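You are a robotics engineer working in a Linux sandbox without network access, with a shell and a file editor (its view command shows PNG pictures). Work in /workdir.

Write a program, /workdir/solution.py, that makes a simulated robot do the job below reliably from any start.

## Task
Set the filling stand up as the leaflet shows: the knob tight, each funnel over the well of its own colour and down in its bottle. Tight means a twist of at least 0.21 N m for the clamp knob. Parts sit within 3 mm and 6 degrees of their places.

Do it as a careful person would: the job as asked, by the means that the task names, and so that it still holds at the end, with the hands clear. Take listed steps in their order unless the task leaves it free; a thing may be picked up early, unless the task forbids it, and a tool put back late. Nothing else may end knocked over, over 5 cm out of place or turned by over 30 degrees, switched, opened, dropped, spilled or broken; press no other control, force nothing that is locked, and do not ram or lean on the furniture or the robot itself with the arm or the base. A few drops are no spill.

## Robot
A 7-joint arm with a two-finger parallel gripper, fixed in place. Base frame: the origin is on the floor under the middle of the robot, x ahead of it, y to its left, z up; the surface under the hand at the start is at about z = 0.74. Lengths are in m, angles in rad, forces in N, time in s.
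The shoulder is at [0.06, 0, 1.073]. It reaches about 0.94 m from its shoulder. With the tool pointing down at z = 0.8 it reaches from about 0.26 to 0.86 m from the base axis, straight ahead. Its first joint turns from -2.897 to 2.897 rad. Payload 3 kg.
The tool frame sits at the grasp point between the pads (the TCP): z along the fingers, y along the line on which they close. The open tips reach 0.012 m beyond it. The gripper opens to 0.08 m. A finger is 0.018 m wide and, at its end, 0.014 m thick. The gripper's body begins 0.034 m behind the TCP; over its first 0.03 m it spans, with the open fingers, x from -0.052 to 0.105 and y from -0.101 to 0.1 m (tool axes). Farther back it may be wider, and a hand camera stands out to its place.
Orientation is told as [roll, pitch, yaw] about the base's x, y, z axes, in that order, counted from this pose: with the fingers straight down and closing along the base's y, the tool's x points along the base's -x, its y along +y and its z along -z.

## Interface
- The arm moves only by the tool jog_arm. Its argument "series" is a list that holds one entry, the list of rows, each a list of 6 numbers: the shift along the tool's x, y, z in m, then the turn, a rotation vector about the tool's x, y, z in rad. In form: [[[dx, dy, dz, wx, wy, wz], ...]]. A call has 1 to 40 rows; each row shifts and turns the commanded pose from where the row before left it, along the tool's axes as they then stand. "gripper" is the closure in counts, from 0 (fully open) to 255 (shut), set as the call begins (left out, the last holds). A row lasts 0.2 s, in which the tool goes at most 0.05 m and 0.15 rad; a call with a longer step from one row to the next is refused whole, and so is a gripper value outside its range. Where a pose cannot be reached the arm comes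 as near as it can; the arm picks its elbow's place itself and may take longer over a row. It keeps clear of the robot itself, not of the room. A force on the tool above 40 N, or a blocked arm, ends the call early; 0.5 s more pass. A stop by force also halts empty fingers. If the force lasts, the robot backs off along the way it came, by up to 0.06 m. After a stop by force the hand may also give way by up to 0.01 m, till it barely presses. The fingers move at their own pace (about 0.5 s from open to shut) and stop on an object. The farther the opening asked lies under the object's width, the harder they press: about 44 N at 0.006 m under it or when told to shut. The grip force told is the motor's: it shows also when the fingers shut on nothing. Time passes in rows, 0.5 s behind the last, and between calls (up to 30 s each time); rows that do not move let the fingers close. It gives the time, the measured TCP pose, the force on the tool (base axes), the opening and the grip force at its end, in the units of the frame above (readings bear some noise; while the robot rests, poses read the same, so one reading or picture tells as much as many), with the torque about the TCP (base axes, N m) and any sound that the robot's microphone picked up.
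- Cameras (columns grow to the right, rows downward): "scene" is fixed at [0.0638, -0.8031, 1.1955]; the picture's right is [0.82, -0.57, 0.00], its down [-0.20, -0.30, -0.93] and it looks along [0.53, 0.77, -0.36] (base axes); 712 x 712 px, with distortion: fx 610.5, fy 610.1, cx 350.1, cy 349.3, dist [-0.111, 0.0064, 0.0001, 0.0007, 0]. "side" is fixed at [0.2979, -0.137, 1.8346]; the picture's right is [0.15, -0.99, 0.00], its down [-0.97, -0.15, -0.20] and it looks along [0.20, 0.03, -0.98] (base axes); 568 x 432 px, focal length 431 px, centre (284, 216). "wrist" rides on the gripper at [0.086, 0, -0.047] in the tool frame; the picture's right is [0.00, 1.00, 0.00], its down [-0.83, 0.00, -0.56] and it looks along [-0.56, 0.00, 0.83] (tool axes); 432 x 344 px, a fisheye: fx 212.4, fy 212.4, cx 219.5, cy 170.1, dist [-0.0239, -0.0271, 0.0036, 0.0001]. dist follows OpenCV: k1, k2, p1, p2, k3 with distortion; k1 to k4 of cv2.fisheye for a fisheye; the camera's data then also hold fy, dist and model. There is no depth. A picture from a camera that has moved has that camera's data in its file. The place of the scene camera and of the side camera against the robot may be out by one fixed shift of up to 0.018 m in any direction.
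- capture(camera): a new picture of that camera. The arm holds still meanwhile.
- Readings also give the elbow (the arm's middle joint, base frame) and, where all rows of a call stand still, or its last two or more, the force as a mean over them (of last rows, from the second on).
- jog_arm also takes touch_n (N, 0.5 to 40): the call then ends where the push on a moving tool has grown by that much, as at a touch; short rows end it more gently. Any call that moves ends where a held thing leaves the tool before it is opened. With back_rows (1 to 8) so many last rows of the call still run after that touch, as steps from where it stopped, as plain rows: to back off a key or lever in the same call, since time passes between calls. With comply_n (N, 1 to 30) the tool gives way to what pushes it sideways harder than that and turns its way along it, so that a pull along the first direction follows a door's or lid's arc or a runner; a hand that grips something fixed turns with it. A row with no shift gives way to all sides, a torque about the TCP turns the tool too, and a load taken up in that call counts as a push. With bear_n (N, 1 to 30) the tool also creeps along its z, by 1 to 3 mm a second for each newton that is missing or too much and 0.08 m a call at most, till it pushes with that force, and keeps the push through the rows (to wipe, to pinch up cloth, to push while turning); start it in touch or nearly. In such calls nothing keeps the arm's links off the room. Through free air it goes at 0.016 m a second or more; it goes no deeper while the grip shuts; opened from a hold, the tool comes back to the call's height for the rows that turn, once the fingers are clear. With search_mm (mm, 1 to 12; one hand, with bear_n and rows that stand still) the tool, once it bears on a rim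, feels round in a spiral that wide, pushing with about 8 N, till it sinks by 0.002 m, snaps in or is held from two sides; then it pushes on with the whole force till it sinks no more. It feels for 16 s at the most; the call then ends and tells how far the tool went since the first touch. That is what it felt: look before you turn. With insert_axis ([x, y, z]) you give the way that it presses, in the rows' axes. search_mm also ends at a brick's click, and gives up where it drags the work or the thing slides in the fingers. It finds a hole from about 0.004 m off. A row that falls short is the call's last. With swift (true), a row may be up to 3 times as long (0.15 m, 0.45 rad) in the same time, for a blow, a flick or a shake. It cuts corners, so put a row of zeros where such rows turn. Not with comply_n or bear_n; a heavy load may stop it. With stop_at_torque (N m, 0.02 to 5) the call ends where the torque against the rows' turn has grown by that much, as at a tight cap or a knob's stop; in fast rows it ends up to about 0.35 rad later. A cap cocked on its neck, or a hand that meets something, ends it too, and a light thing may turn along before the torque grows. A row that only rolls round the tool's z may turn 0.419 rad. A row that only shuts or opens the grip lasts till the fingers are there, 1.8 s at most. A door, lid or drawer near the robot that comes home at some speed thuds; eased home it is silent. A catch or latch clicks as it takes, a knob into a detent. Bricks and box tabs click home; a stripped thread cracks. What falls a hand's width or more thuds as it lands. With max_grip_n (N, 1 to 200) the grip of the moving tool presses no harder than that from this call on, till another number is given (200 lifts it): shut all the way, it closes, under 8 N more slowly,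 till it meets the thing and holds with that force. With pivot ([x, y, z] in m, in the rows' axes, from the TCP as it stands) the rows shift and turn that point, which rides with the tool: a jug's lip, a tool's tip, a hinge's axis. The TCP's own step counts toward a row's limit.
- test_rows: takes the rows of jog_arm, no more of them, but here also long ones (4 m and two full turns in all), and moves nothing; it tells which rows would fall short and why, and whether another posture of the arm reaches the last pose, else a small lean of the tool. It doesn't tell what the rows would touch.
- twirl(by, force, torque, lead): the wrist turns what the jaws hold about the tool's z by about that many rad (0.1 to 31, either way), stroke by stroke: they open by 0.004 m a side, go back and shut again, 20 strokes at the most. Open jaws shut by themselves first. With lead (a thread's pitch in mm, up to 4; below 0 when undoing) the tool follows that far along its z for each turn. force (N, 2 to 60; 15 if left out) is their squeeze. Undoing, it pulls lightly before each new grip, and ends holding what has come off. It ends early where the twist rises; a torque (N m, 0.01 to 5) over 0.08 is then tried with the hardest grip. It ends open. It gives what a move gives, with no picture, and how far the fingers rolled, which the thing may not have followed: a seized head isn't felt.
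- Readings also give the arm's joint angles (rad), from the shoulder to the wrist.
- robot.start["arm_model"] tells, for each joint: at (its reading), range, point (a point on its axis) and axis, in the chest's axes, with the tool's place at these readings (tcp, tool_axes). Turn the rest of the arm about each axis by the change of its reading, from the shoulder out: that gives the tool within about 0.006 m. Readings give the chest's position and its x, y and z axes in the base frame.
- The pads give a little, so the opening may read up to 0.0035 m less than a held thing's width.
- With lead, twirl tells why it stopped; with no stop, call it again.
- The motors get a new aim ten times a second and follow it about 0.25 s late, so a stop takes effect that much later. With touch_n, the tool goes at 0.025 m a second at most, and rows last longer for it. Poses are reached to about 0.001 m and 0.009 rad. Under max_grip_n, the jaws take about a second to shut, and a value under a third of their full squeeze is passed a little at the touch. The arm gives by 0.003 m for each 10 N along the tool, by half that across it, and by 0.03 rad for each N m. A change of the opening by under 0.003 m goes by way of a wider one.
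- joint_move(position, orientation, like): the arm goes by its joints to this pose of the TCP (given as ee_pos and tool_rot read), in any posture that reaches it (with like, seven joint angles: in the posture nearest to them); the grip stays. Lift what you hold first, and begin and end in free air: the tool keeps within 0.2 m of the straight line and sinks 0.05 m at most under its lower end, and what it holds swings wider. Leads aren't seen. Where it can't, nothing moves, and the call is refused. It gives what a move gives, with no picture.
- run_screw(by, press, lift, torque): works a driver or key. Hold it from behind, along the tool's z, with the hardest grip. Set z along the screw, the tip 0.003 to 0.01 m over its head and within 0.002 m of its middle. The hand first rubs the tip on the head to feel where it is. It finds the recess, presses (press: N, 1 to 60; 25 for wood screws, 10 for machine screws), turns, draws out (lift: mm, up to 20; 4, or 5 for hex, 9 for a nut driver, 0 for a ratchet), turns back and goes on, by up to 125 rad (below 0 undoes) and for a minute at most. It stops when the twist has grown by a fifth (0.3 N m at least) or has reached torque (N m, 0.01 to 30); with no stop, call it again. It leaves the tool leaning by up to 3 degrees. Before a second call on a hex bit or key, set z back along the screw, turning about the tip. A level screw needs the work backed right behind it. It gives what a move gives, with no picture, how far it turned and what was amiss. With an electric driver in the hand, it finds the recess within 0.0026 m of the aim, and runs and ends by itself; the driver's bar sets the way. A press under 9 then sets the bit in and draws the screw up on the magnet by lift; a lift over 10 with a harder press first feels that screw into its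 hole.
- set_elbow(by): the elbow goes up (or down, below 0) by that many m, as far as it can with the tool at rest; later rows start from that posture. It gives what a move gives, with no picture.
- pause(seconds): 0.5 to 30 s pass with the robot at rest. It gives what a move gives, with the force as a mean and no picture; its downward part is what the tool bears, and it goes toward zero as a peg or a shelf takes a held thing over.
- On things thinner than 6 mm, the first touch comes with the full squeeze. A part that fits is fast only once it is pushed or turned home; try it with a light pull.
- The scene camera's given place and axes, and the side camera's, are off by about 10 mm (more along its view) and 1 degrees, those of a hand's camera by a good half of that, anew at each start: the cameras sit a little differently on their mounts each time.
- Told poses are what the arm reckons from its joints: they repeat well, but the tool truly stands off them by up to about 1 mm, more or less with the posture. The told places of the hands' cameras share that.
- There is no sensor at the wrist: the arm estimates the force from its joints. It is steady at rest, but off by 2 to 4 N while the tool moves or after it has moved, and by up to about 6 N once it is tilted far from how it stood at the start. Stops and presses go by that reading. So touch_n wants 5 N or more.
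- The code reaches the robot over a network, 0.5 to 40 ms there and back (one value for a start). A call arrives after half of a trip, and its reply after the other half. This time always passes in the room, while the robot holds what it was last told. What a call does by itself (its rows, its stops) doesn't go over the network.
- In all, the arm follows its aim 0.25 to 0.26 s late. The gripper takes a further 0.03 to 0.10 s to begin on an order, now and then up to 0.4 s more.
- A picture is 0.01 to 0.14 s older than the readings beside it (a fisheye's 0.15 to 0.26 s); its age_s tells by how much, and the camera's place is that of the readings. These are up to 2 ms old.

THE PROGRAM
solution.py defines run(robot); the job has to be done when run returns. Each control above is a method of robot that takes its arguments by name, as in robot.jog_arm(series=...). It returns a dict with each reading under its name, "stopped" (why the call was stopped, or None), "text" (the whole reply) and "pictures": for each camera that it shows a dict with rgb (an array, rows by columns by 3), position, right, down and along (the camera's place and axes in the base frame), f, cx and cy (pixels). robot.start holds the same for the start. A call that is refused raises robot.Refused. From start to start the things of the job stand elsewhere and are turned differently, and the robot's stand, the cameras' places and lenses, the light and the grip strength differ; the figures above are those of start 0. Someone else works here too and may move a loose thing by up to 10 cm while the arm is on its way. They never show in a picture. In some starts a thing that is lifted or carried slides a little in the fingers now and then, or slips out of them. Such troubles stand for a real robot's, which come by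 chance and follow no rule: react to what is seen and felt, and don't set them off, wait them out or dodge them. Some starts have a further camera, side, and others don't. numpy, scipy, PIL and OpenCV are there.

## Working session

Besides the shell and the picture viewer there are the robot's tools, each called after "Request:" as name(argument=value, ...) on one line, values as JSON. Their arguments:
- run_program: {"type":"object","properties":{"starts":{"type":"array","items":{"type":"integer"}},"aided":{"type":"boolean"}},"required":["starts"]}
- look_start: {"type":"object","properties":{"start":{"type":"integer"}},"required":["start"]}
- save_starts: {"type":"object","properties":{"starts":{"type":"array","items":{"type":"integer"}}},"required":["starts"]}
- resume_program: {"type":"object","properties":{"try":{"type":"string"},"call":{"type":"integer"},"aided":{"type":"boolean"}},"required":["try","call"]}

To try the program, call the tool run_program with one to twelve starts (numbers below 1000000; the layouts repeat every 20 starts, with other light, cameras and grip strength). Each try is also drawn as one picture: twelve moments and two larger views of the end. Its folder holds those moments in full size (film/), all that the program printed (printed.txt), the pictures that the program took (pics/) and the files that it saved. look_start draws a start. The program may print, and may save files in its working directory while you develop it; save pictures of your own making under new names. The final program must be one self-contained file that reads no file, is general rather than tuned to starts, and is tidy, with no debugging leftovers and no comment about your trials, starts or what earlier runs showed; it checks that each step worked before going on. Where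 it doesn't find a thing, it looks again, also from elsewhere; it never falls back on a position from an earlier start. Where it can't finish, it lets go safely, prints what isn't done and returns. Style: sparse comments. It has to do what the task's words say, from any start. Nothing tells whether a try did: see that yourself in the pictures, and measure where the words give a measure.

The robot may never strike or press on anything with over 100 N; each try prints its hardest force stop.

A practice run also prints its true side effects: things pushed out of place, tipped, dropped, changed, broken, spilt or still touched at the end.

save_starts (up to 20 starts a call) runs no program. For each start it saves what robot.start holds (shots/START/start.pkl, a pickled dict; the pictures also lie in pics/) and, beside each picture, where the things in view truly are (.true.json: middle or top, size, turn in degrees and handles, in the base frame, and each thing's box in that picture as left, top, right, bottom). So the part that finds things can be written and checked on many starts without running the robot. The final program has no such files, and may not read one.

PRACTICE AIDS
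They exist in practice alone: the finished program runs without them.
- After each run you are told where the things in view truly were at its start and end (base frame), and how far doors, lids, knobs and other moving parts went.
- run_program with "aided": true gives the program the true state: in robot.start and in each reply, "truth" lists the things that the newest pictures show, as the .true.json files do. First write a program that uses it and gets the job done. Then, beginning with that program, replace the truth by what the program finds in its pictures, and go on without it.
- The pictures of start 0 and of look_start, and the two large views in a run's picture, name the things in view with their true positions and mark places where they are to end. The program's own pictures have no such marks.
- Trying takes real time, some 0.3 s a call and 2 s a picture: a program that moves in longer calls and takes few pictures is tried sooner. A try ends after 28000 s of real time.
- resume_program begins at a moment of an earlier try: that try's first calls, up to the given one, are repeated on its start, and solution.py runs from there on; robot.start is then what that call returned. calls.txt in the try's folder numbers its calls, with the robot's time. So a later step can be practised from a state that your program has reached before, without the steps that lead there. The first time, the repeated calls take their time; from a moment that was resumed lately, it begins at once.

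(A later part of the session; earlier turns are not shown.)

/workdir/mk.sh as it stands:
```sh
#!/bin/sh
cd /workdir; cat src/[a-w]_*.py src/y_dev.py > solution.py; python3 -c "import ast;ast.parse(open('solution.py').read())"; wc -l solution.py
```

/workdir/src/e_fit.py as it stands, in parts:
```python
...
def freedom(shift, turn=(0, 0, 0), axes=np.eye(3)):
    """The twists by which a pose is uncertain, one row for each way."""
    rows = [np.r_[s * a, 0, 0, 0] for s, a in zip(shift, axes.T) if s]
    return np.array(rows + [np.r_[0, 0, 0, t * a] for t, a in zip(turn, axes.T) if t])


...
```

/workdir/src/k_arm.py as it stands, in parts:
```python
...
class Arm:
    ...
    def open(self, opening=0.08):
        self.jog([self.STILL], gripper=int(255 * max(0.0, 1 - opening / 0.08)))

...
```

```bash
cd /workdir; export OMP_NUM_THREADS=1 OPENBLAS_NUM_THREADS=1
python3 - <<'E'
s=open('src/e_fit.py').read()
s=s.replace("for t, a in zip(turn, axes.T) if t])","for t, a in zip(turn, axes.T) if t]).reshape(-1, 6)")
open('src/e_fit.py','w').write(s)
E
./mk.sh; time python3 fake.py 0; cat v/rp/notes.txt | head -80
```

```text
1798 solution.py
cpu 43 calls 392 t 0
46 mount [-5.35, -3.78, -13.74] [0.11, 0.34, 0.55]
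46 survey stand 0.80 err[1.5, 0.4, 1.6] t0.0/0 y0.0; tube board 0.63 err[-0.3, -0.2, 1.1] t0.0/0; bridge 0.85 err[1.3, 0.5, 1.5] t0.0/0 y-0.3; ring board 0.63 err[1.2, -0.3, -0.1] t0.0/0; funnel 0.83 err[0.6, -0.6, 2.8] t0.2/0; funnel 0.75 err[1.5, -0.1, 1.9] t0.1/0; cup 0.68 err[1.3, -0.1, 0.4] t0.3/0; cup 0.67 err[0.7, -0.1, 0.9] t0.7/0; knob 0.65 err[1.2, -0.8, 2.5] t5.3/0; bottle 0.49 err[1.6, 0.0, 1.9] t0.7/0; bottle 0.41 err[-4.0, -4.8, 4.7] t0.2/0;
57 stand stand 0.90 err[1.6, -0.2, 1.4] t0.0/0 y0.1; (0.6mm 0.0deg)
68 confirm bottle 0.24 err[1.3, 0.1, 0.7] t0.8/0; (1.3mm 0.3deg)
68 located bottle 0.25 err[1.5, 0.1, 1.0] t0.0/0;
68 plan 0.001263 0.228 0 [0.0, 0.0, 141.5]
72 approach bottle 0.29 err[1.3, 0.0, 1.0] t0.0/0; 0.2307 (0.2mm 0.0deg)
75 approach bottle 0.26 err[1.2, -0.0, 1.2] t0.0/0; 0.2151 (0.2mm 0.0deg)
76 at grasp [-0.01, -0.0, 0.0] (0.0mm 0.0deg)
77 width 0.025
80 held bottle 0.08 err[0.7, -0.1, 98.9] t0.7/0; [-1.08, 0.87, -2.33] (2.7mm 0.7deg)
85 held bottle 0.10 err[-134.4, -116.2, 241.3] t0.2/0; [0.74, -0.58, 0.6] (1.1mm 0.2deg)
85 stand stand 0.77 err[1.3, 0.4, 1.4] t0.0/0 y0.0; (0.8mm 0.0deg)
88 held bottle 0.00 err[-135.2, -114.9, 37.8] t0.0/0; [-0.02, 0.02, -0.01] (0.0mm 0.0deg)
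88 stand stand 0.00 err[1.3, 0.4, 1.4] t0.0/0 y0.0; (0.0mm 0.0deg)
89 over bottle 0.25 err[-135.2, -114.9, 34.9] t0.0/0; [-0.0, 0.0, 0.0]
90 down -0.002997 [0, 0, 0] None
102 confirm bottle 0.40 err[-1.8, -4.2, -3.3] t1.2/0; (8.3mm 1.4deg)
102 located bottle 0.16 err[-1.3, -4.3, -4.5] t0.0/0;
102 plan 0.1117 0.228 0 [0.0, 0.0, 141.5]
107 approach bottle 0.15 err[-1.0, -4.4, -5.1] t0.0/0; 0.05223 (0.7mm 0.0deg)
110 approach bottle 0.16 err[-0.8, -4.4, -5.5] t0.0/0; 0.1572 (0.5mm 0.0deg)
111 at grasp [-0.01, 0.0, 0.0] (0.0mm 0.0deg)
112 width 0.025
115 held bottle 0.08 err[-8.4, -6.1, 94.7] t5.2/0; [-14.39, -3.48, 0.57] (14.8mm 5.2deg)
119 held bottle 0.11 err[-153.5, 21.0, 240.2] t0.9/0; [2.46, 0.82, -0.46] (2.6mm 0.9deg)
119 stand stand 0.79 err[1.7, -0.4, 1.1] t0.0/0 y0.0; (1.0mm 0.0deg)
122 held bottle 0.14 err[-154.1, 18.8, 37.8] t0.4/0; [-0.81, -0.04, 0.23] (0.8mm 0.4deg)
122 stand stand 0.88 err[1.6, -0.5, 1.2] t0.0/0 y0.0; (0.2mm 0.0deg)
123 over bottle 0.16 err[-153.9, 18.8, 34.7] t0.0/0; [-0.0, -0.0, 0.0]
124 down -0.002997 [0, 0, 0] None
139 confirm bridge 0.80 err[1.1, 1.0, 2.2] t0.0/0 y-0.4; (0.9mm 0.1deg)
139 located bridge 0.80 err[1.1, 1.0, 2.2] t0.0/0 y-0.4;
139 plan 0.03288 0.06 1.479e-06 [0.0, 0.0, 5.0]
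143 approach bridge 0.84 err[1.2, 0.8, 2.0] t0.0/0 y-0.4; 0.8071 (0.3mm 0.0deg)
146 approach bridge 0.87 err[1.1, 0.7, 1.7] t0.0/0 y-0.3; 0.8564 (0.3mm 0.1deg)
147 at grasp [-0.01, -0.01, 0.0] (0.0mm 0.0deg)
148 width 0.051
151 held bridge 0.06 err[-0.2, 3.2, 99.3] t2.7/0 y-0.3; [-2.63, 0.21, -2.38] (3.6mm 2.7deg)
155 held bridge -0.03 err[-105.3, -285.8, 229.8] t0.7/0 y-24.0; [1.21, -0.02, 2.08] (2.4mm 0.7deg)
155 stand stand 0.87 err[1.5, 0.6, 1.2] t0.0/0 y0.1; (1.2mm 0.1deg)
158 held bridge 0.04 err[-105.8, -282.7, 198.4] t0.9/0 y-23.9; [-0.68, -0.21, -0.29] (0.8mm 0.9deg)
158 stand stand 0.88 err[1.6, 0.5, 1.1] t0.0/0 y0.1; (0.2mm 0.0deg)
159 over bridge 0.80 err[-105.4, -283.5, 195.6] t0.0/0 y-23.9; [-0.0, 0.0, 0.0]
160 down -0.002997 [0, 0, 0] None
177 confirm knob 0.63 err[1.3, -1.5, 3.5] t10.2/0; (1.7mm 5.1deg)
177 located knob 0.48 err[1.3, -1.0, 2.9] t0.0/0;
177 plan 2.084 0.06 19.2 [-6.18, 0.21, 15.68]
181 approach knob 0.49 err[1.3, -0.8, 2.7] t0.0/0; 0.4157 (0.3mm 0.0deg)
184 approach knob 0.49 err[1.3, -0.7, 2.7] t0.0/0; 0.4125 (0.1mm 0.0deg)
185 at grasp [-0.04, 0.02, 0.01] (0.0mm 0.0deg)
186 width 0.029
189 held knob 0.06 err[-15.0, 1.4, 99.8] t1.0/0; [-3.49, 0.19, -1.8] (3.9mm 1.0deg)
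194 held knob 0.18 err[-378.0, 291.1, 262.4] t2.4/0; [-2.25, 0.03, -2.93] (3.7mm 2.4deg)
194 stand stand 0.61 err[2.0, 0.8, 0.4] t0.0/0 y0.1; (0.9mm 0.0deg)
197 held knob 0.00 err[-378.4, 286.6, 219.5] t0.4/0; [2.25, -0.06, 1.41] (2.7mm 0.4deg)
197 stand stand 0.52 err[2.0, 1.3, -0.6] t0.0/0 y-0.1; (1.2mm 0.2deg)
198 over knob 0.48 err[-378.0, 289.3, 214.1] t0.0/0; [-0.0, 0.0, 0.0]
199 down -0.002998 [0, 0, 0] None
213 knob knob 0.05 err[-377.5, 289.1, 207.4] t0.0/0; (3.8mm 0.0deg)
218 twirl x None 0.9634 -1.367
224 wind 0
229 wind 0
234 wind 0
239 wind 0
253 confirm funnel 0.82 err[0.8, -0.0, 3.9] t0.6/0; (1.6mm 0.7deg)
253 located funnel 0.82 err[1.0, -0.2, 4.7] t0.0/0;
253 plan 6.322e-09 0.0935 0 [0.0, 0.0, 65.5]
257 approach funnel 0.82 err[1.2, -0.4, 5.5] t0.0/0; 0.741 (0.8mm 0.0deg)
260 approach funnel 0.79 err[1.3, -0.4, 5.9] t0.0/0; 0.5816 (0.4mm 0.0deg)
261 at grasp [-0.01, 0.01, 0.0] (0.0mm 0.0deg)
262 width 0.057
265 held funnel -0.05 err[-0.1, -2.5, 104.3] t2.0/0; [0.35, -1.13, -1.54] (1.9mm 2.0deg)
269 held funnel 0.13 err[-22.5, 141.1, 242.4] t0.3/0; [-0.23, 1.26, 3.53] (3.8mm 0.3deg)
269 stand stand 0.67 err[1.6, 0.2, 0.0] t0.0/0 y-0.1; (1.4mm 0.0deg)
272 held funnel -0.00 err[-23.1, 137.7, 203.9] t0.7/0; [0.33, -1.58, -0.1] (1.6mm 0.7deg)
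272 stand stand 0.81 err[1.7, 0.2, -0.0] t0.0/0 y-0.1; (0.1mm 0.0deg)
273 over funnel 0.82 err[-23.0, 138.8, 201.0] t0.0/0; [-0.0, 0.0, 0.0]
274 down -0.002997 [0, 0, 0] None
287 confirm funnel 0.00 err[1.8, -0.9, 1.2] t0.2/0; (1.1mm 0.0deg)
real	0m42.935s
user	0m43.193s
sys	0m0.335s
```

Request:
run_program(starts=[6,5], aided=true)

```text
start 6: the program ran to its end; ended at 559 s after 287 calls; force stops 0; side effects: none; picture: runs/013_start6/film.png
truly, at the start (base frame, m): filling stand middle [0.521, -0.205, 0.845], turned -89.0 degrees; funnel bridge middle [0.583, 0.07, 0.765], turned -90.0 degrees; open bottle middle [0.687, -0.189, 0.817], turned -6.0 degrees; filling funnel middle [0.687, -0.498, 0.788], turned -32.0 degrees; strainer cup middle [0.636, -0.34, 0.761], turned 88.0 degrees; open bottle middle [0.427, 0.024, 0.817], turned 22.0 degrees; filling funnel middle [0.721, -0.365, 0.788], turned 98.0 degrees; strainer cup middle [0.497, -0.524, 0.756], turned -24.0 degrees; clamp knob middle [0.387, -0.302, 0.749], turned 43.0 degrees
truly, at the end (base frame, m): filling stand middle [0.521, -0.205, 0.845], turned -89.0 degrees; funnel bridge middle [0.583, 0.07, 0.765], turned -90.0 degrees; open bottle middle [0.483, 0.335, 0.817], turned 58.0 degrees; filling funnel middle [0.687, -0.498, 0.788], turned -32.0 degrees; strainer cup middle [0.636, -0.34, 0.761], turned 88.0 degrees; open bottle middle [0.521, -0.138, 0.83], turned -39.0 degrees; filling funnel middle [0.721, -0.365, 0.788], turned 98.0 degrees; strainer cup middle [0.497, -0.524, 0.756], turned -24.0 degrees; clamp knob middle [0.387, -0.302, 0.749], turned 43.0 degrees; parts board middle [0.658, 0.07, 0.751], turned -90.0 degrees
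the bottle doesn't go in
the hand met something on its way to the bottle
the hand met something on its way to the bottle
the hand met something on its way to the bottle
the hand met something on its way to the bottle
the hand met something on its way to the bottle
the hand met something on its way to the bottle
Not done: the bottle isn't in place
cpu 47 calls 287 t 559

start 5: the program crashed; ended at 649 s after 388 calls; force stops 0; side effects: none; picture: runs/013_start5/film.png
truly, at the start (base frame, m): filling stand middle [0.541, -0.012, 0.845], turned -15.0 degrees; funnel bridge middle [0.567, 0.254, 0.765], turned -98.0 degrees; open bottle middle [0.725, 0.066, 0.817], turned -170.0 degrees; filling funnel middle [0.836, -0.398, 0.78], turned 5.0 degrees; strainer cup middle [0.629, -0.513, 0.756], turned -6.0 degrees; open bottle middle [0.803, 0.314, 0.817], turned 122.0 degrees; filling funnel middle [0.607, -0.254, 0.788], turned 175.0 degrees; strainer cup middle [0.469, -0.167, 0.756], turned 74.0 degrees; clamp knob middle [0.584, -0.393, 0.757], turned 176.0 degrees; parts board middle [0.641, 0.243, 0.751], turned -98.0 degrees
truly, at the end (base frame, m): filling stand middle [0.541, -0.012, 0.845], turned -16.0 degrees; funnel bridge middle [0.54, -0.012, 0.932], turned 164.0 degrees; open bottle middle [0.606, -0.029, 0.83], turned -160.0 degrees; filling funnel middle [0.475, 0.006, 0.923], turned -78.0 degrees; strainer cup middle [0.475, 0.007, 0.961], turned 37.0 degrees; open bottle middle [0.475, 0.006, 0.83], turned -170.0 degrees; filling funnel middle [0.605, -0.029, 0.923], turned -102.0 degrees; strainer cup middle [0.604, -0.029, 0.961], turned 83.0 degrees; clamp knob middle [0.528, -0.351, 0.754], turned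 89.0 degrees; parts board middle [0.641, 0.243, 0.751], turned -98.0 degrees
Traceback (most recent call last):
  File "solution.py", line 1797, in run
    print('cpu %.0f calls %d t %.0f'%(time.process_time(),len(LOG),LOG[-1][2]['t'] if isinstance(LOG[-1][2],dict) else 0))
                                                                   ~~~~~~~~~~^^^^^
KeyError: 't'
```

```bash
cd /workdir; sed -i "s/LOG\[-1\]\[2\]\['t'\] if isinstance(LOG\[-1\]\[2\],dict) else 0/max([l[2].get('t',0) for l in LOG if isinstance(l[2],dict)]+[0])/" src/y_dev.py; cat runs/013_start5/notes.txt | cut -c1-260; echo; cat runs/013_start6/notes.txt | cut -c1-260
```

```text
1 KEYS joints allow a turn about the tool's z of=[1.745, -5.061]
6 KEYS taken=
9 KEYS taken=
12 KEYS taken=
15 KEYS taken=
18 KEYS taken=
22 KEYS taken=
25 KEYS taken=
28 KEYS taken=
31 KEYS taken=
34 KEYS taken=
37 KEYS taken=
40 KEYS taken=
44 KEYS taken=
47 KEYS taken=
47 mount [1.69, -0.23, 8.13] [0.1, 0.24, 0.4]
47 survey stand 0.76 err[-0.0, 0.4, 4.3] t0.0/0 y-0.3; tube board 0.73 err[-0.9, 0.1, 1.7] t0.0/0; bridge 0.87 err[-0.3, 0.0, 4.1] t0.0/0 y-0.0; ring board 0.64 err[1.1, 0.6, 0.4] t0.0/0; funnel 0.75 err[0.1, 0.2, 4.6] t0.2/0; funnel 0.73 err[1.3, -0.6, 4.9] t
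51 KEYS taken=
55 KEYS taken=
58 KEYS taken=
58 stand stand 0.77 err[-0.7, 0.1, 5.2] t0.0/0 y-0.4; (1.2mm 0.1deg)
62 KEYS taken=
66 KEYS taken=
69 KEYS taken=
69 confirm bottle 0.43 err[-1.0, -0.0, 5.7] t0.5/0; (1.5mm 0.4deg)
69 located bottle 0.24 err[-0.9, 0.0, 5.5] t0.0/0;
69 plan 0.1898 0.228 11.77 [-0.44, -0.46, 143.74]
72 KEYS joints allow a turn about the tool's z of=[2.793, -3.491]
74 KEYS taken=
74 approach bottle 0.25 err[-1.2, 0.1, 5.3] t0.0/0; 0.2781 (0.4mm 0.0deg)
75 KEYS joints allow a turn about the tool's z of=[3.142, -2.967]
77 KEYS taken=
77 approach bottle 0.23 err[-1.5, -0.0, 5.3] t0.0/0; 0.1547 (0.3mm 0.0deg)
78 KEYS joints allow a turn about the tool's z of=[3.142, -2.967]
78 at grasp [-0.15, 0.31, -0.43] (0.5mm 0.4deg)
79 KEYS joints allow a turn about the tool's z of=[3.142, -2.967]
79 width 0.0241
80 KEYS joints allow a turn about the tool's z of=[3.142, -2.967]
82 KEYS taken=
82 held bottle 0.31 err[-0.6, 1.7, 4.5] t0.8/0; [-0.07, 0.19, -0.91] (0.9mm 0.8deg)
87 KEYS taken=
87 held bottle 0.21 err[-2.7, 1.4, 3.9] t0.3/1; [2.1, 2.01, -0.45] (2.9mm 0.6deg)
87 stand stand 0.75 err[0.1, 0.1, 4.6] t0.0/0 y-0.4; (1.0mm 0.0deg)
88 KEYS joints allow a turn about the tool's z of=[4.538, -1.047]
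90 KEYS taken=
90 held bottle 0.24 err[-2.9, 2.6, 2.8] t0.7/1; [0.85, 0.96, -1.38] (1.9mm 0.4deg)
90 stand stand 0.72 err[-0.1, -0.1, 4.7] t0.0/0 y0.0; (0.2mm 0.4deg)
91 KEYS joints allow a turn about the tool's z of=[4.538, -1.047]
91 over bottle 0.24 err[-1.0, 0.5, 1.0] t0.2/1; [0.53, 0.04, -0.23]
92 KEYS joints allow a turn about the tool's z of=[4.538, -1.047] stopped in row 7=the force on the tool changed by as much as was asked
92 down 0.01556 [0.9, 1.0, 1.6] stopped in row 7: the force on the tool changed by as much as was aske
93 KEYS joints allow a turn about the tool's z of=[4.538, -1.047] the tool went since the first touch=[0.0003, 0.0, -0.0156] stopped in row 3=it sank and bears again, or is held from two sides; t
93 search -0.0004765 stopped in row 3: it sank and bears again, or is held from two sides; 
94 KEYS joints allow a turn about the tool's z of=[4.538, -1.047]
95 KEYS joints allow a turn about the tool's z of=[4.712, -1.222]
99 KEYS taken=
103 KEYS taken=
106 KEYS taken=
106 confirm bottle 0.36 err[-0.8, 1.2, 6.5] t0.5/0; (3.4mm 0.4deg)
106 located bottle 0.23 err[-1.1, 1.2, 6.3] t0.0/0;
106 plan 0 0.228 0 [0.0, 0.0, 141.5]
108 KEYS joints allow a turn about the tool's z of=[0.873, -5.411]
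110 KEYS taken=
110 approach bottle 0.17 err[-1.0, 1.2, 6.6] t0.0/0; 0.1251 (0.3mm 0.0deg)
111 KEYS joints allow a turn about the tool's z of=[1.396, -5.236]
113 KEYS taken=
113 approach bottle 0.16 err[-0.9, 1.3, 6.8] t0.0/0; 0.1715 (0.2mm 0.0deg)
114 KEYS joints allow a turn about the tool's z of=[1.396, -5.411]
114 at grasp [-0.5, -0.17, 0.11] (0.5mm 0.3deg)
115 KEYS joints allow a turn about the tool's z of=[1.396, -5.411]
115 width 0.0235
116 KEYS joints allow a turn about the tool's z of=[0.873, -5.236]
118 KEYS taken=
118 held bottle 0.13 err[-0.8, 2.4, 7.1] t1.7/0; [0.7, -1.71, -0.3] (1.9mm 1.4deg)
121 KEYS taken=
121 held bottle 0.20 err[1.3, -0.4, 4.4] t0.1/0; [1.06, -2.99, -2.78] (4.2mm 0.0deg)
121 stand stand 0.77 err[-0.5, 0.6, 4.1] t0.0/0 y-0.3; (1.0mm 0.3deg)
122 KEYS joints allow a turn about the tool's z of=[1.222, -5.061]
124 KEYS taken=
124 held bottle 0.10 err[2.6, -2.3, 3.9] t1.2/0; [1.39, -3.61, -0.18] (3.9mm 1.1deg)
124 stand stand 0.73 err[0.1, 0.5, 5.1] t0.0/0 y-0.2; (1.1mm 0.0deg)
125 KEYS joints allow a turn about the tool's z of=[1.222, -5.236]
125 over bottle 0.23 err[1.5, 0.4, 2.6] t0.3/0; [-0.37, 0.4, 0.04]
126 KEYS joints allow a turn about the tool's z of=[1.222, -5.236] stopped in row 17=the force on the tool changed by as much as was aske
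126 down 0.0004484 [0.3, 1.3, -0.3] stopped in row 17: the force on the tool changed by as much as was ask
127 KEYS joints allow a turn about the tool's z of=[1.222, -5.236]
128 KEYS joints allow a turn about the tool's z of=[1.222, -4.363]
131 KEYS taken=
135 KEYS taken=
138 KEYS taken=
138 confirm bridge 0.81 err[0.2, -0.3, 5.0] t0.0/0 y-0.3; (1.0mm 0.3deg)
138 located bridge 0.81 err[0.2, -0.3, 5.0] t0.0/0 y-0.3;
138 plan 1.632e-08 0.06 1.207e-06 [0.0, 0.0, 5.0]
141 KEYS joints allow a turn about the tool's z of=[3.665, -3.316]
143 KEYS taken=
143 approach bridge 0.87 err[-0.1, -0.1, 4.6] t0.0/0 y-0.3; 0.8745 (0.4mm 0.0deg)
144 KEYS joints allow a turn about the tool's z of=[3.665, -3.316]
146 KEYS taken=
146 approach bridge 0.88 err[-0.6, 0.1, 4.3] t0.0/0 y-0.3; 0.8729 (0.6mm 0.0deg)
147 KEYS joints allow a turn about the tool's z of=[3.665, -3.316]
147 at grasp [-0.21, -0.1, 0.36] (0.4mm 0.2deg)
148 KEYS joints allow a turn about the tool's z of=[3.665, -3.316]
148 width 0.052
149 KEYS joints allow a turn about the tool's z of=[3.665, -3.316]
151 KEYS taken=
151 held bridge 0.86 err[-0.9, 1.0, 4.8] t0.4/1 y-0.2; [-0.18, -0.56, -0.02] (0.6mm 0.1deg)
155 KEYS taken=
155 held bridge 0.80 err[0.1, 0.8, 4.4] t0.1/1 y-0.3; [0.58, -0.23, 0.16] (0.6mm 0.0deg)
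155 stand stand 0.75 err[-0.6, 1.1, 4.5] t0.0/0 y-0.7; (1.0mm 0.5deg)
156 KEYS joints allow a turn about the tool's z of=[1.745, -3.84]
158 KEYS taken=
158 held bridge 0.82 err[-0.3, 1.6, 4.4] t0.2/0 y0.4; [0.19, -0.15, 0.12] (0.3mm 0.0deg)
158 stand stand 0.77 err[-0.1, 0.9, 4.2] t0.0/0 y-0.6; (0.7mm 0.1deg)
159 KEYS joints allow a turn about the tool's z of=[1.745, -3.84]
159 over bridge 0.81 err[-0.5, 0.6, 0.6] t0.2/0 y0.4; [-0.38, -0.32, -0.09]
160 KEYS joints allow a turn about the tool's z of=[1.745, -3.84] stopped in row 21=the force on the tool changed by as much as was aske
160 down 0.001003 [0.7, 0.7, -0.8] stopped in row 21: the force on the tool changed by as much as was ask
161 KEYS joints allow a turn about the tool's z of=[1.745, -3.84]
162 KEYS joints allow a turn about the tool's z of=[1.745, -3.84]
166 KEYS taken=
170 KEYS taken=
174 KEYS taken=
174 confirm knob 0.91 err[-0.1, 0.4, 5.4] t4.2/0; (2.3mm 9.1deg)
174 located knob 0.66 err[-0.1, 0.4, 5.4] t0.0/0;
174 plan 0.0168 0.06 0 [0.0, 0.0, 14.6]
177 KEYS joints allow a turn about the tool's z of=[4.363, -2.269]
179 KEYS taken=
179 approach knob 0.64 err[-0.1, 0.5, 5.5] t0.0/0; 0.5221 (0.2mm 0.0deg)
180 KEYS joints allow a turn about the tool's z of=[3.84, -2.967]
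182 KEYS taken=
182 approach knob 0.62 err[-0.2, 0.5, 5.5] t0.0/0; 0.6088 (0.1mm 0.0deg)
183 KEYS joints allow a turn about the tool's z of=[3.84, -2.967]
183 at grasp [0.41, -0.33, 0.77] (0.9mm 0.3deg)
184 KEYS joints allow a turn about the tool's z of=[3.84, -2.967]
184 width 0.0303
185 KEYS joints allow a turn about the tool's z of=[3.84, -2.967]
187 KEYS taken=
187 held knob 0.60 err[7.5, 4.3, 1.2] t5.0/1; [3.16, 8.51, -4.52] (10.1mm 5.2deg)
191 KEYS taken=
191 held knob 0.50 err[2.5, 10.6, -0.9] t0.8/5; [1.01, 2.21, -1.21] (2.7mm 0.7deg)
191 stand stand 0.76 err[-0.4, 0.7, 4.5] t0.0/0 y-0.3; (0.4mm 0.3deg)
192 KEYS joints allow a turn about the tool's z of=[3.316, -2.269]
194 KEYS taken=
194 held knob 0.47 err[2.3, 12.9, -2.9] t0.6/6; [0.92, 2.57, -1.69] (3.2mm 0.8deg)
194 stand stand 0.75 err[-0.3, 0.7, 4.5] t0.0/0 y-0.4; (0.1mm 0.1deg)
195 KEYS joints allow a turn about the tool's z of=[3.316, -2.269]
195 over knob 0.66 err[1.6, 10.1, -5.0] t0.2/6; [-0.04, -0.58, -0.26]
196 KEYS joints allow a turn about the tool's z of=[3.316, -2.269]
196 down -0.00344 [0.0, 1.1, 1.5] None
197 KEYS joints allow a turn about the tool's z of=[3.316, -2.269] heard=thud
198 KEYS joints allow a turn about the tool's z of=[3.316, -2.443]
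201 KEYS taken=
205 KEYS taken=
210 KEYS taken=
210 knob knob 0.01 err[1.7, 12.2, -18.6] t0.0/6; (3.6mm 0.0deg)
213 KEYS joints allow a turn about the tool's z of=[3.491, -2.269]
214 KEYS joints allow a turn about the tool's z of=[3.491, -2.094]
215 KEYS joints allow a turn about the tool's z of=[3.491, -2.094]
216 twirl it turns too hard, or the strokes slip, at about 0.17 N m 7.871 0.9609 0.756
217 KEYS joints allow a turn about the tool's z of=[3.491, -2.094]
218 KEYS joints allow a turn about the tool's z of=[3.491, -2.094]
219 KEYS joints allow a turn about the tool's z of=[3.142, -2.443]
221 KEYS joints allow a turn about the tool's z of=[3.142, -2.443]
222 wind 0
223 KEYS joints allow a turn about the tool's z of=[3.142, -2.443]
224 KEYS joints allow a turn about the tool's z of=[2.967, -2.618]
226 KEYS joints allow a turn about the tool's z of=[2.967, -2.618]
227 wind 0
228 KEYS joints allow a turn about the tool's z of=[2.967, -2.618]
229 KEYS joints allow a turn about the tool's z of=[2.618, -2.967]
231 KEYS joints allow a turn about the tool's z of=[2.618, -2.967]
232 wind -0.003
233 KEYS joints allow a turn about the tool's z of=[2.618, -2.967]
234 KEYS joints allow a turn about the tool's z of=[2.443, -3.142]
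236 KEYS joints allow a turn about the tool's z of=[2.443, -3.142]
237 wind 0
238 KEYS joints allow a turn about the tool's z of=[2.443, -3.316]
242 KEYS taken=
246 KEYS taken=
251 KEYS taken=
251 confirm funnel 0.75 err[0.2, 0.7, 4.8] t0.1/0; (0.8mm 0.3deg)
251 located funnel 0.75 err[0.1, 0.7, 4.8] t0.0/0;
251 plan 1.63e-08 0.0935 8.538e-07 [0.0, 0.0, 65.5]
253 KEYS joints allow a turn about the tool's z of=[0.873, -5.585]
255 KEYS taken=
255 approach funnel 0.79 err[0.2, 0.6, 4.7] t0.0/0; 0.8076 (0.2mm 0.0deg)
256 KEYS joints allow a turn about the tool's z of=[0.873, -5.934]
258 KEYS taken=
258 approach funnel 0.77 err[0.3, 0.1, 4.3] t0.0/0; 0.6873 (0.6mm 0.0deg)
259 KEYS joints allow a turn about the tool's z of=[0.873, -6.109]
259 at grasp [0.43, 0.47, -0.06] (0.6mm 0.3deg)
260 KEYS joints allow a turn about the tool's z of=[0.873, -6.109]
260 width 0.0564
261 KEYS joints allow a turn about the tool's z of=[0.349, -5.934]
263 KEYS taken=
263 held funnel 0.71 err[-2.0, -3.3, 3.9] t0.3/1; [-0.31, -3.1, -0.36] (3.1mm 0.7deg)
267 KEYS taken=
267 held funnel 0.73 err[3.5, -2.2, 3.2] t0.9/1; [0.26, 0.54, -0.81] (1.0mm 1.0deg)
267 stand stand 0.65 err[0.3, 0.5, 4.3] t0.0/0 y0.4; (0.7mm 0.2deg)
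268 KEYS joints allow a turn about the tool's z of=[1.222, -4.363]
270 KEYS taken=
270 held funnel 0.73 err[2.7, -2.1, 2.6] t0.1/2; [-0.02, 0.04, -0.36] (0.4mm 0.0deg)
270 stand stand 0.66 err[0.5, 0.8, 4.4] t0.0/0 y0.4; (0.4mm 0.0deg)
271 KEYS joints allow a turn about the tool's z of=[1.222, -4.363]
271 over funnel 0.75 err[2.5, -3.0, -1.4] t0.2/2; [-0.51, -0.61, -0.86]
272 KEYS joints allow a turn about the tool's z of=[1.396, -4.363] stopped in row 39=the force on the tool changed by as much as was aske
272 down 0.000729 [2.2, 0.8, 2.6] stopped in row 39: the force on the tool changed by as much as was ask
273 KEYS joints allow a turn about the tool's z of=[1.396, -4.363]
274 KEYS joints allow a turn about the tool's z of=[1.222, -4.363]
278 KEYS taken=
282 KEYS taken=
285 KEYS taken=
285 confirm funnel 0.82 err[-1.0, 0.2, 5.0] t0.2/0; (2.5mm 0.1deg)
285 located funnel 0.81 err[-1.1, 0.1, 4.8] t0.0/0;
285 plan 0.6607 0.0935 30 [0.0, 0.0, 69.4]
287 KEYS joints allow a turn about the tool's z of=[5.585, -0.873]
289 KEYS taken=
289 approach funnel 0.82 err[-1.2, 0.3, 4.6] t0.0/0; 0.7879 (0.2mm 0.0deg)
290 KEYS joints allow a turn about the tool's z of=[4.887, -1.222]
292 KEYS taken=
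292 approach funnel 0.79 err[-1.3, 0.6, 4.4] t0.0/0; 0.6969 (0.4mm 0.0deg)
293 KEYS joints allow a turn about the tool's z of=[4.887, -1.222]
293 at grasp [-0.4, -0.52, -0.01] (0.7mm 0.1deg)
294 KEYS joints allow a turn about the tool's z of=[4.887, -1.222]
294 width 0.0558
295 KEYS joints allow a turn about the tool's z of=[5.061, -1.396]
297 KEYS taken=
297 held funnel 0.66 err[-2.2, 3.4, 3.2] t1.2/1; [-3.14, 1.48, -0.77] (3.6mm 1.5deg)
303 KEYS taken=
303 held funnel 0.60 err[2.3, 2.9, 3.6] t0.5/1; [-0.26, -0.15, -0.06] (0.3mm 0.3deg)
303 stand stand 0.69 err[0.6, 2.0, 5.0] t0.0/0 y0.2; (1.4mm 0.2deg)
304 KEYS joints allow a turn about the tool's z of=[2.443, -3.142]
306 KEYS taken=
306 held funnel 0.61 err[2.6, 3.1, 3.5] t0.5/2; [0.42, -0.46, -0.18] (0.6mm 0.2deg)
306 stand stand 0.73 err[0.8, 2.0, 4.4] t0.0/0 y0.3; (0.7mm 0.1deg)
307 KEYS joints allow a turn about the tool's z of=[2.443, -3.142]
307 over funnel 0.81 err[3.4, 3.6, -1.1] t0.2/2; [-0.01, 0.17, -0.43]
308 KEYS joints allow a turn about the tool's z of=[2.443, -3.142]
308 down -0.004525 [0.3, 0.5, 3.1] None
309 KEYS joints allow a turn about the tool's z of=[2.443, -3.142]
310 KEYS joints allow a turn about the tool's z of=[2.443, -3.142]
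314 KEYS taken=
318 KEYS taken=
321 KEYS taken=
321 confirm cup 0.81 err[0.5, 0.1, 4.9] t0.1/0; (1.7mm 1.0deg)
321 located cup 0.81 err[0.5, 0.0, 4.9] t0.0/0;
321 plan 0.5126 0.06 16.5 [-0.55, 1.05, 35.7]
323 KEYS joints allow a turn about the tool's z of=[4.712, -1.047]
325 KEYS taken=
325 approach cup 0.81 err[0.4, -0.1, 4.6] t0.0/0; 0.7689 (0.2mm 0.0deg)
326 KEYS joints allow a turn about the tool's z of=[4.712, -1.222]
328 KEYS taken=
328 approach cup 0.78 err[0.3, -0.2, 4.3] t0.0/0; 0.6901 (0.3mm 0.0deg)
329 KEYS joints allow a turn about the tool's z of=[4.887, -2.269]
329 at grasp [0.74, 0.09, -0.04] (0.7mm 0.2deg)
330 KEYS joints allow a turn about the tool's z of=[4.887, -2.269]
330 width 0.0527
331 KEYS joints allow a turn about the tool's z of=[4.538, -1.222]
333 KEYS taken=
333 held cup 0.60 err[0.3, -1.8, 3.8] t0.1/0; [0.39, -1.19, 0.23] (1.3mm 0.1deg)
338 KEYS taken=
338 held cup 0.57 err[0.3, -1.2, 3.9] t0.3/0; [-0.41, 0.36, 0.21] (0.6mm 0.2deg)
338 stand stand 0.64 err[-0.2, -0.2, 2.9] t0.0/0 y0.4; (2.8mm 0.2deg)
339 KEYS joints allow a turn about the tool's z of=[4.189, -1.571]
341 KEYS taken=
341 held cup 0.58 err[-0.5, -0.7, 4.5] t0.2/0; [-0.24, -0.09, -0.06] (0.3mm 0.1deg)
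341 stand stand 0.62 err[-0.8, 0.1, 2.7] t0.0/0 y0.4; (0.7mm 0.0deg)
342 KEYS joints allow a turn about the tool's z of=[4.189, -1.571]
342 over cup 0.81 err[0.3, 0.1, 1.0] t0.2/0; [0.57, 0.25, -0.15]
343 KEYS joints allow a turn about the tool's z of=[4.189, -1.571]
343 down -0.001867 [1.0, 1.2, 4.1] None
344 KEYS joints allow a turn about the tool's z of=[4.189, -1.571]
345 KEYS joints allow a turn about the tool's z of=[4.189, -1.571]
348 KEYS taken=
352 KEYS taken=
355 KEYS taken=
355 confirm cup 0.82 err[-1.0, 0.8, 4.5] t0.8/0; (1.8mm 0.3deg)
355 located cup 0.82 err[-1.3, 0.8, 4.6] t0.0/0;
355 plan 0.1222 0.06 8.538e-07 [0.0, 0.0, 33.6]
358 KEYS joints allow a turn about the tool's z of=[5.061, -1.222]
360 KEYS taken=
360 approach cup 0.84 err[-1.1, 0.6, 4.2] t0.0/0; 0.8244 (0.5mm 0.0deg)
361 KEYS joints allow a turn about the tool's z of=[4.189, -1.92]
363 KEYS taken=
363 approach cup 0.84 err[-0.7, 0.3, 4.5] t0.0/0; 0.7646 (0.6mm 0.0deg)
364 KEYS joints allow a turn about the tool's z of=[4.189, -1.92]
364 at grasp [-0.42, 0.1, 0.39] (0.6mm 0.3deg)
365 KEYS joints allow a turn about the tool's z of=[4.189, -1.92]
365 width 0.053
366 KEYS joints allow a turn about the tool's z of=[4.189, -1.92]
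368 KEYS taken=
368 held cup 0.70 err[0.1, 1.2, 4.3] t0.2/1; [-0.67, 0.34, 0.35] (0.8mm 0.3deg)
374 KEYS taken=
374 held cup 0.53 err[-0.7, 1.0, 4.2] t0.2/1; [0.15, 0.02, 0.14] (0.2mm 0.3deg)
374 stand stand 0.63 err[-0.8, 1.1, 2.6] t0.0/0 y0.7; (1.0mm 0.3deg)
375 KEYS joints allow a turn about the tool's z of=[4.712, -1.92]
377 KEYS taken=
377 held cup 0.52 err[-0.4, -0.3, 4.4] t0.7/1; [0.24, -1.15, 0.7] (1.4mm 0.8deg)
377 stand stand 0.61 err[-0.9, 0.8, 3.5] t0.0/0 y0.6; (0.9mm 0.1deg)
378 KEYS joints allow a turn about the tool's z of=[4.712, -1.92]
378 over cup 0.82 err[-0.8, 0.7, 1.9] t0.4/1; [-0.42, -0.15, -0.07]
379 KEYS joints allow a turn about the tool's z of=[4.712, -2.443]
379 down -0.000777 [-0.7, 2.0, 1.4] None
380 KEYS joints allow a turn about the tool's z of=[4.712, -2.443]
381 KEYS joints allow a turn about the tool's z of=[4.712, -2.618]
384 KEYS taken=
388 KEYS taken=

1 KEYS joints allow a turn about the tool's z of=[3.491, -2.443]
4 KEYS taken=
7 KEYS taken=
10 KEYS taken=
13 KEYS taken=
16 KEYS taken=
20 KEYS taken=
23 KEYS taken=
26 KEYS taken=
29 KEYS taken=
32 KEYS taken=
35 KEYS taken=
38 KEYS taken=
42 KEYS taken=
45 KEYS taken=
45 mount [7.63, -0.48, -0.26] [0.11, 0.25, 0.41]
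45 survey stand 0.76 err[-0.3, 0.1, 1.3] t0.0/0 y-0.3; tube board 0.47 err[-1.1, -0.8, -1.2] t0.0/0; bridge 0.86 err[-0.7, 0.1, 0.8] t0.0/0 y0.1; ring board 0.60 err[-0.6, 0.7, -2.1] t0.0/0; funnel 0.58 err[0.3, -0.9, -1.9] t0.4/0; funnel 0.52 err[-0.3, 0.2, 3
49 KEYS taken=
53 KEYS taken=
57 KEYS taken=
57 stand stand 0.76 err[-0.1, 0.2, 1.5] t0.0/0 y-0.3; (0.3mm 0.1deg)
61 KEYS taken=
65 KEYS taken=
68 KEYS taken=
68 confirm bottle 0.44 err[-1.9, -0.9, 2.0] t0.9/0; (3.8mm 1.1deg)
68 located bottle 0.15 err[-1.6, -1.2, 1.5] t0.0/0;
68 plan 0.1877 0.228 5.547 [-0.3, -0.02, 143.16]
72 KEYS joints allow a turn about the tool's z of=[5.934, -0.524]
74 KEYS taken=
74 approach bottle 0.13 err[-1.3, -1.3, 1.7] t0.0/0; 0.06852 (0.4mm 0.0deg)
75 KEYS joints allow a turn about the tool's z of=[6.109, -0.524]
77 KEYS taken=
77 approach bottle 0.09 err[-1.0, -1.4, 1.8] t0.0/0; 0.08942 (0.3mm 0.0deg)
78 KEYS joints allow a turn about the tool's z of=[5.411, -0.349]
78 at grasp [-0.01, -0.05, -0.03] (0.1mm 0.3deg)
79 KEYS joints allow a turn about the tool's z of=[5.411, -0.349]
79 width 0.0241
80 KEYS joints allow a turn about the tool's z of=[6.109, -0.524]
82 KEYS taken=
82 held bottle 0.31 err[-2.1, -0.9, -1.0] t0.3/0; [-0.97, -0.44, -2.52] (2.7mm 0.1deg)
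85 KEYS taken=
85 held bottle 0.36 err[-2.9, 2.5, -0.6] t0.5/0; [-1.13, -0.4, 0.6] (1.3mm 0.5deg)
85 stand stand 0.83 err[-0.4, 0.3, 1.4] t0.0/0 y-0.6; (0.4mm 0.3deg)
86 KEYS joints allow a turn about the tool's z of=[4.712, -1.047]
88 KEYS taken=
88 held bottle 0.26 err[-3.5, 3.3, 0.1] t0.5/1; [-0.77, -0.08, -0.12] (0.8mm 0.2deg)
88 stand stand 0.67 err[-1.0, 0.3, 1.2] t0.0/0 y-0.5; (0.6mm 0.1deg)
89 KEYS joints allow a turn about the tool's z of=[4.712, -1.047]
89 over bottle 0.15 err[-2.2, 2.7, -3.7] t0.3/1; [0.5, -0.3, -0.41]
90 KEYS joints allow a turn about the tool's z of=[4.712, -1.047]
90 down 0.0001762 [-0.3, 1.2, 4.5] None
91 KEYS joints allow a turn about the tool's z of=[4.712, -1.047]
92 KEYS joints allow a turn about the tool's z of=[4.712, -1.047]
96 KEYS taken=
100 KEYS taken=
103 KEYS taken=
103 confirm bottle 0.41 err[0.6, -2.1, 5.2] t1.0/0; (3.4mm 1.0deg)
103 located bottle 0.13 err[1.1, -2.5, 5.8] t0.0/0;
103 plan 0 0.228 0 [0.0, 0.0, 141.5]
105 KEYS joints allow a turn about the tool's z of=[2.269, -3.84]
107 KEYS taken=
107 approach bottle 0.12 err[1.4, -2.8, 6.2] t0.0/0; 0.1317 (0.6mm 0.0deg)
108 KEYS joints allow a turn about the tool's z of=[1.92, -4.363]
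110 KEYS taken=
110 approach bottle 0.00 err[1.3, -2.9, 6.7] t0.0/0; -0.1313 (0.5mm 0.0deg)
111 KEYS joints allow a turn about the tool's z of=[2.269, -4.363]
111 at grasp [-0.02, -0.72, 0.66] (1.0mm 0.3deg)
112 KEYS joints allow a turn about the tool's z of=[2.269, -4.363]
112 width 0.024
113 KEYS joints allow a turn about the tool's z of=[1.92, -4.363]
115 KEYS taken=
115 held bottle 0.10 err[-0.4, 0.1, 4.0] t1.7/1; [-4.66, 1.71, -2.92] (5.8mm 1.3deg)
119 KEYS taken=
119 held bottle 0.17 err[2.7, -3.7, 7.4] t3.2/0; [6.12, -1.87, 0.73] (6.4mm 3.1deg)
119 stand stand 0.75 err[-0.4, -0.3, 1.1] t0.0/0 y-0.4; (0.8mm 0.1deg)
120 KEYS joints allow a turn about the tool's z of=[1.92, -4.014]
122 KEYS taken=
122 held bottle 0.21 err[5.7, -7.4, 6.1] t4.7/4; [10.25, -2.73, -0.2] (10.6mm 4.9deg)
122 stand stand 0.73 err[0.3, 0.4, 1.7] t0.0/0 y-0.5; (1.1mm 0.1deg)
123 KEYS joints allow a turn about the tool's z of=[1.92, -4.014]
123 over bottle 0.13 err[4.0, -5.4, 5.3] t0.3/4; [0.92, -0.54, 2.13]
124 KEYS joints allow a turn about the tool's z of=[1.92, -4.014] stopped in row 5=the force on the tool changed by as much as was asked
124 down 0.02402 [1.8, -0.1, 0.8] stopped in row 5: the force on the tool changed by as much as was aske
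125 KEYS joints allow a turn about the tool's z of=[1.92, -4.014] the tool went since the first touch=[-0.0008, 0.0012, 0.0005]
125 search 0.02421 None
126 KEYS joints allow a turn about the tool's z of=[1.92, -4.014] the tool went since the first touch=[0.0041, 0.0001, -0.0002]
126 search 0.02414 None
127 KEYS joints allow a turn about the tool's z of=[1.92, -4.014]
129 KEYS taken=
129 held bottle 0.20 err[5.9, -6.1, 6.4] t3.3/5; [5.46, -2.49, -0.16] (6.0mm 3.0deg)
129 stand stand 0.69 err[0.5, 0.3, 1.6] t0.0/0 y-0.6; (0.2mm 0.0deg)
130 KEYS joints allow a turn about the tool's z of=[1.92, -4.014]
130 over bottle 0.13 err[4.3, -5.9, 5.9] t0.6/5; [0.79, -0.73, 1.88]
131 KEYS joints allow a turn about the tool's z of=[1.92, -4.014] stopped in row 4=the force on the tool changed by as much as was asked
131 down 0.02398 [0.8, -0.9, 0.6] stopped in row 4: the force on the tool changed by as much as was aske
132 KEYS joints allow a turn about the tool's z of=[1.92, -4.014] the tool went since the first touch=[0.0038, -0.001, -0.0002]
132 search 0.02371 None
133 KEYS joints allow a turn about the tool's z of=[2.443, -3.84] the tool went since the first touch=[0.0039, 0.0013, -0.0006]
133 search 0.02303 None
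134 KEYS joints allow a turn about the tool's z of=[1.92, -4.014]
136 KEYS taken=
136 held bottle 0.17 err[5.4, -6.1, 0.8] t1.5/6; [2.4, -1.12, -5.27] (5.9mm 1.0deg)
136 stand stand 0.68 err[0.3, 0.3, 1.7] t0.0/0 y-0.5; (0.2mm 0.1deg)
137 KEYS joints allow a turn about the tool's z of=[1.92, -4.014]
137 over bottle 0.13 err[2.9, -4.6, 2.0] t0.2/6; [-0.85, -0.06, -2.23]
138 KEYS joints allow a turn about the tool's z of=[1.92, -4.014] stopped in row 6=the force on the tool changed by as much as was asked
138 down 0.01859 [0.9, 1.9, -0.1] stopped in row 6: the force on the tool changed by as much as was aske
139 KEYS joints allow a turn about the tool's z of=[1.92, -3.84] the tool went since the first touch=[-0.002, -0.0007, 0.0001]
139 search 0.01884 None
140 KEYS joints allow a turn about the tool's z of=[2.443, -3.84] the tool went since the first touch=[-0.0032, -0.0008, 0.0004]
140 search 0.01894 None
141 KEYS joints allow a turn about the tool's z of=[1.92, -4.014]
143 KEYS taken=
143 held bottle 0.15 err[2.4, -4.9, -1.3] t0.7/6; [0.41, 0.52, -1.17] (1.3mm 0.7deg)
143 stand stand 0.68 err[0.5, 0.3, 1.5] t0.0/0 y-0.4; (0.2mm 0.0deg)
144 KEYS joints allow a turn about the tool's z of=[1.92, -4.014]
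144 over bottle 0.13 err[5.7, -6.5, 1.2] t0.4/6; [-0.44, -0.21, 0.12]
145 KEYS joints allow a turn about the tool's z of=[1.92, -4.014] stopped in row 8=the force on the tool changed by as much as was asked
145 down 0.01704 [0.8, 0.5, 0.0] stopped in row 8: the force on the tool changed by as much as was aske
146 KEYS joints allow a turn about the tool's z of=[2.443, -4.538] the tool went since the first touch=[0.0023, -0.0025, -0.0005]
146 search 0.01651 None
147 KEYS joints allow a turn about the tool's z of=[2.094, -3.84] the tool went since the first touch=[-0.0001, -0.0004, -0.0003]
147 search 0.01622 None
147 PRINT the bottle doesn't go in
148 KEYS joints allow a turn about the tool's z of=[1.92, -3.84]
154 KEYS joints allow a turn about the tool's z of=[1.92, -4.538]
155 KEYS joints allow a turn about the tool's z of=[1.92, -4.538]
156 KEYS joints allow a turn about the tool's z of=[1.92, -4.538]
157 KEYS joints allow a turn about the tool's z of=[1.92, -4.014]
160 KEYS taken=
164 KEYS taken=
167 KEYS taken=
167 confirm bottle 0.27 err[21.3, 8.6, 3.8] t0.4/0; (5.4mm 0.2deg)
167 located bottle 0.06 err[21.6, 8.6, 3.8] t0.0/0;
167 plan 4.038e-08 0.228 3.195e-06 [0.0, -0.0, 141.5]
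170 KEYS joints allow a turn about the tool's z of=[0.698, -5.061]
172 KEYS taken=
172 approach bottle 0.06 err[21.6, 8.6, 3.7] t0.0/0; 0.07508 (0.1mm 0.0deg)
173 KEYS joints allow a turn about the tool's z of=[0.873, -5.585]
175 KEYS taken=
175 approach bottle 0.05 err[21.6, 8.6, 3.6] t0.0/0; 0.02606 (0.2mm 0.0deg)
176 KEYS joints allow a turn about the tool's z of=[0.873, -5.585] stopped in row 7=the force on the tool changed by as much as was asked
176 PRINT the hand met something on its way to the bottle
177 KEYS joints allow a turn about the tool's z of=[0.698, -5.061]
180 KEYS taken=
184 KEYS taken=
188 KEYS taken=
188 confirm bottle 0.27 err[19.8, 11.4, 4.8] t0.7/0; (3.0mm 0.7deg)
188 located bottle 0.07 err[19.9, 11.6, 4.7] t0.0/0;
188 plan 4.18e-08 0.228 3.307e-06 [0.0, 0.0, 141.5]
192 KEYS joints allow a turn about the tool's z of=[0.698, -5.061]
194 KEYS taken=
194 approach bottle 0.08 err[19.9, 11.6, 4.7] t0.0/0; 0.09403 (0.1mm 0.0deg)
195 KEYS joints allow a turn about the tool's z of=[0.873, -5.585]
197 KEYS taken=
197 approach bottle 0.06 err[19.9, 11.6, 4.7] t0.0/0; -0.003385 (0.0mm 0.0deg)
198 KEYS joints allow a turn about the tool's z of=[0.873, -5.585] stopped in row 9=the force on the tool changed by as much as was asked
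198 PRINT the hand met something on its way to the bottle
199 KEYS joints allow a turn about the tool's z of=[0.698, -5.061]
202 KEYS taken=
206 KEYS taken=
210 KEYS taken=
210 confirm bottle 0.25 err[19.3, 11.5, 9.0] t0.5/0; (4.5mm 0.5deg)
210 located bottle 0.06 err[19.6, 11.5, 8.8] t0.0/0;
210 plan 4.038e-08 0.228 3.195e-06 [0.0, 0.0, 141.5]
214 KEYS joints allow a turn about the tool's z of=[0.698, -4.887]
216 KEYS taken=
216 approach bottle 0.06 err[19.6, 11.5, 8.7] t0.0/0; 0.07492 (0.2mm 0.0deg)
217 KEYS joints allow a turn about the tool's z of=[0.873, -5.585]
219 KEYS taken=
219 approach bottle 0.06 err[19.7, 11.5, 8.7] t0.0/0; 0.04558 (0.1mm 0.0deg)
220 KEYS joints allow a turn about the tool's z of=[0.873, -5.585] stopped in row 11=the force on the tool changed by as much as was aske
220 PRINT the hand met something on its way to the bottle
221 KEYS joints allow a turn about the tool's z of=[0.698, -5.061]
224 KEYS taken=
228 KEYS taken=
232 KEYS taken=
232 confirm bottle 0.25 err[18.3, 11.9, 9.4] t0.5/0; (1.6mm 0.5deg)
232 located bottle 0.06 err[18.4, 12.0, 9.4] t0.0/0;
232 plan 3.891e-08 0.228 3.078e-06 [0.0, 0.0, 141.5]
236 KEYS joints allow a turn about the tool's z of=[0.698, -4.887]
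238 KEYS taken=
238 approach bottle 0.06 err[18.5, 12.0, 9.1] t0.0/0; 0.07691 (0.3mm 0.0deg)
239 KEYS joints allow a turn about the tool's z of=[0.873, -5.585]
241 KEYS taken=
241 approach bottle 0.07 err[18.5, 12.0, 8.8] t0.0/0; 0.06218 (0.3mm 0.0deg)
242 KEYS joints allow a turn about the tool's z of=[0.873, -5.585] stopped in row 10=the force on the tool changed by as much as was aske
242 PRINT the hand met something on its way to the bottle
243 KEYS joints allow a turn about the tool's z of=[0.698, -5.061]
246 KEYS taken=
250 KEYS taken=
254 KEYS taken=
254 confirm bottle 0.26 err[18.4, 11.9, 10.7] t0.5/0; (2.1mm 0.5deg)
254 located bottle 0.06 err[18.3, 12.1, 10.6] t0.0/0;
254 plan 3.891e-08 0.228 3.078e-06 [0.0, 0.0, 141.5]
258 KEYS joints allow a turn about the tool's z of=[0.698, -4.887]
260 KEYS taken=
260 approach bottle 0.06 err[18.2, 12.2, 10.5] t0.0/0; 0.05195 (0.2mm 0.0deg)
261 KEYS joints allow a turn about the tool's z of=[0.873, -5.585]
263 KEYS taken=
263 approach bottle 0.06 err[18.0, 12.3, 10.6] t0.0/0; 0.03689 (0.2mm 0.0deg)
264 KEYS joints allow a turn about the tool's z of=[0.873, -5.585] stopped in row 11=the force on the tool changed by as much as was aske
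264 PRINT the hand met something on its way to the bottle
265 KEYS joints allow a turn about the tool's z of=[0.698, -5.061]
268 KEYS taken=
272 KEYS taken=
276 KEYS taken=
276 confirm bottle 0.25 err[18.6, 12.4, 13.3] t0.6/0; (2.8mm 0.6deg)
276 located bottle 0.07 err[18.9, 12.3, 12.9] t0.0/0;
276 plan 3.739e-08 0.228 2.958e-06 [0.0, 0.0, 141.5]
280 KEYS joints allow a turn about the tool's z of=[0.698, -4.887]
282 KEYS taken=
282 approach bottle 0.07 err[18.9, 12.3, 12.8] t0.0/0; 0.05826 (0.2mm 0.0deg)
283 KEYS joints allow a turn about the tool's z of=[0.873, -5.585]
285 KEYS taken=
285 approach bottle 0.08 err[19.0, 12.2, 12.8] t0.0/0; 0.06989 (0.1mm 0.0deg)
286 KEYS joints allow a turn about the tool's z of=[0.873, -5.585] stopped in row 12=the force on the tool changed by as much as was aske
286 PRINT the hand met something on its way to the bottle
287 KEYS joints allow a turn about the tool's z of=[0.698, -5.061]
287 PRINT Not done: the bottle isn't in place
287 PRINT cpu 47 calls 287 t 559
```

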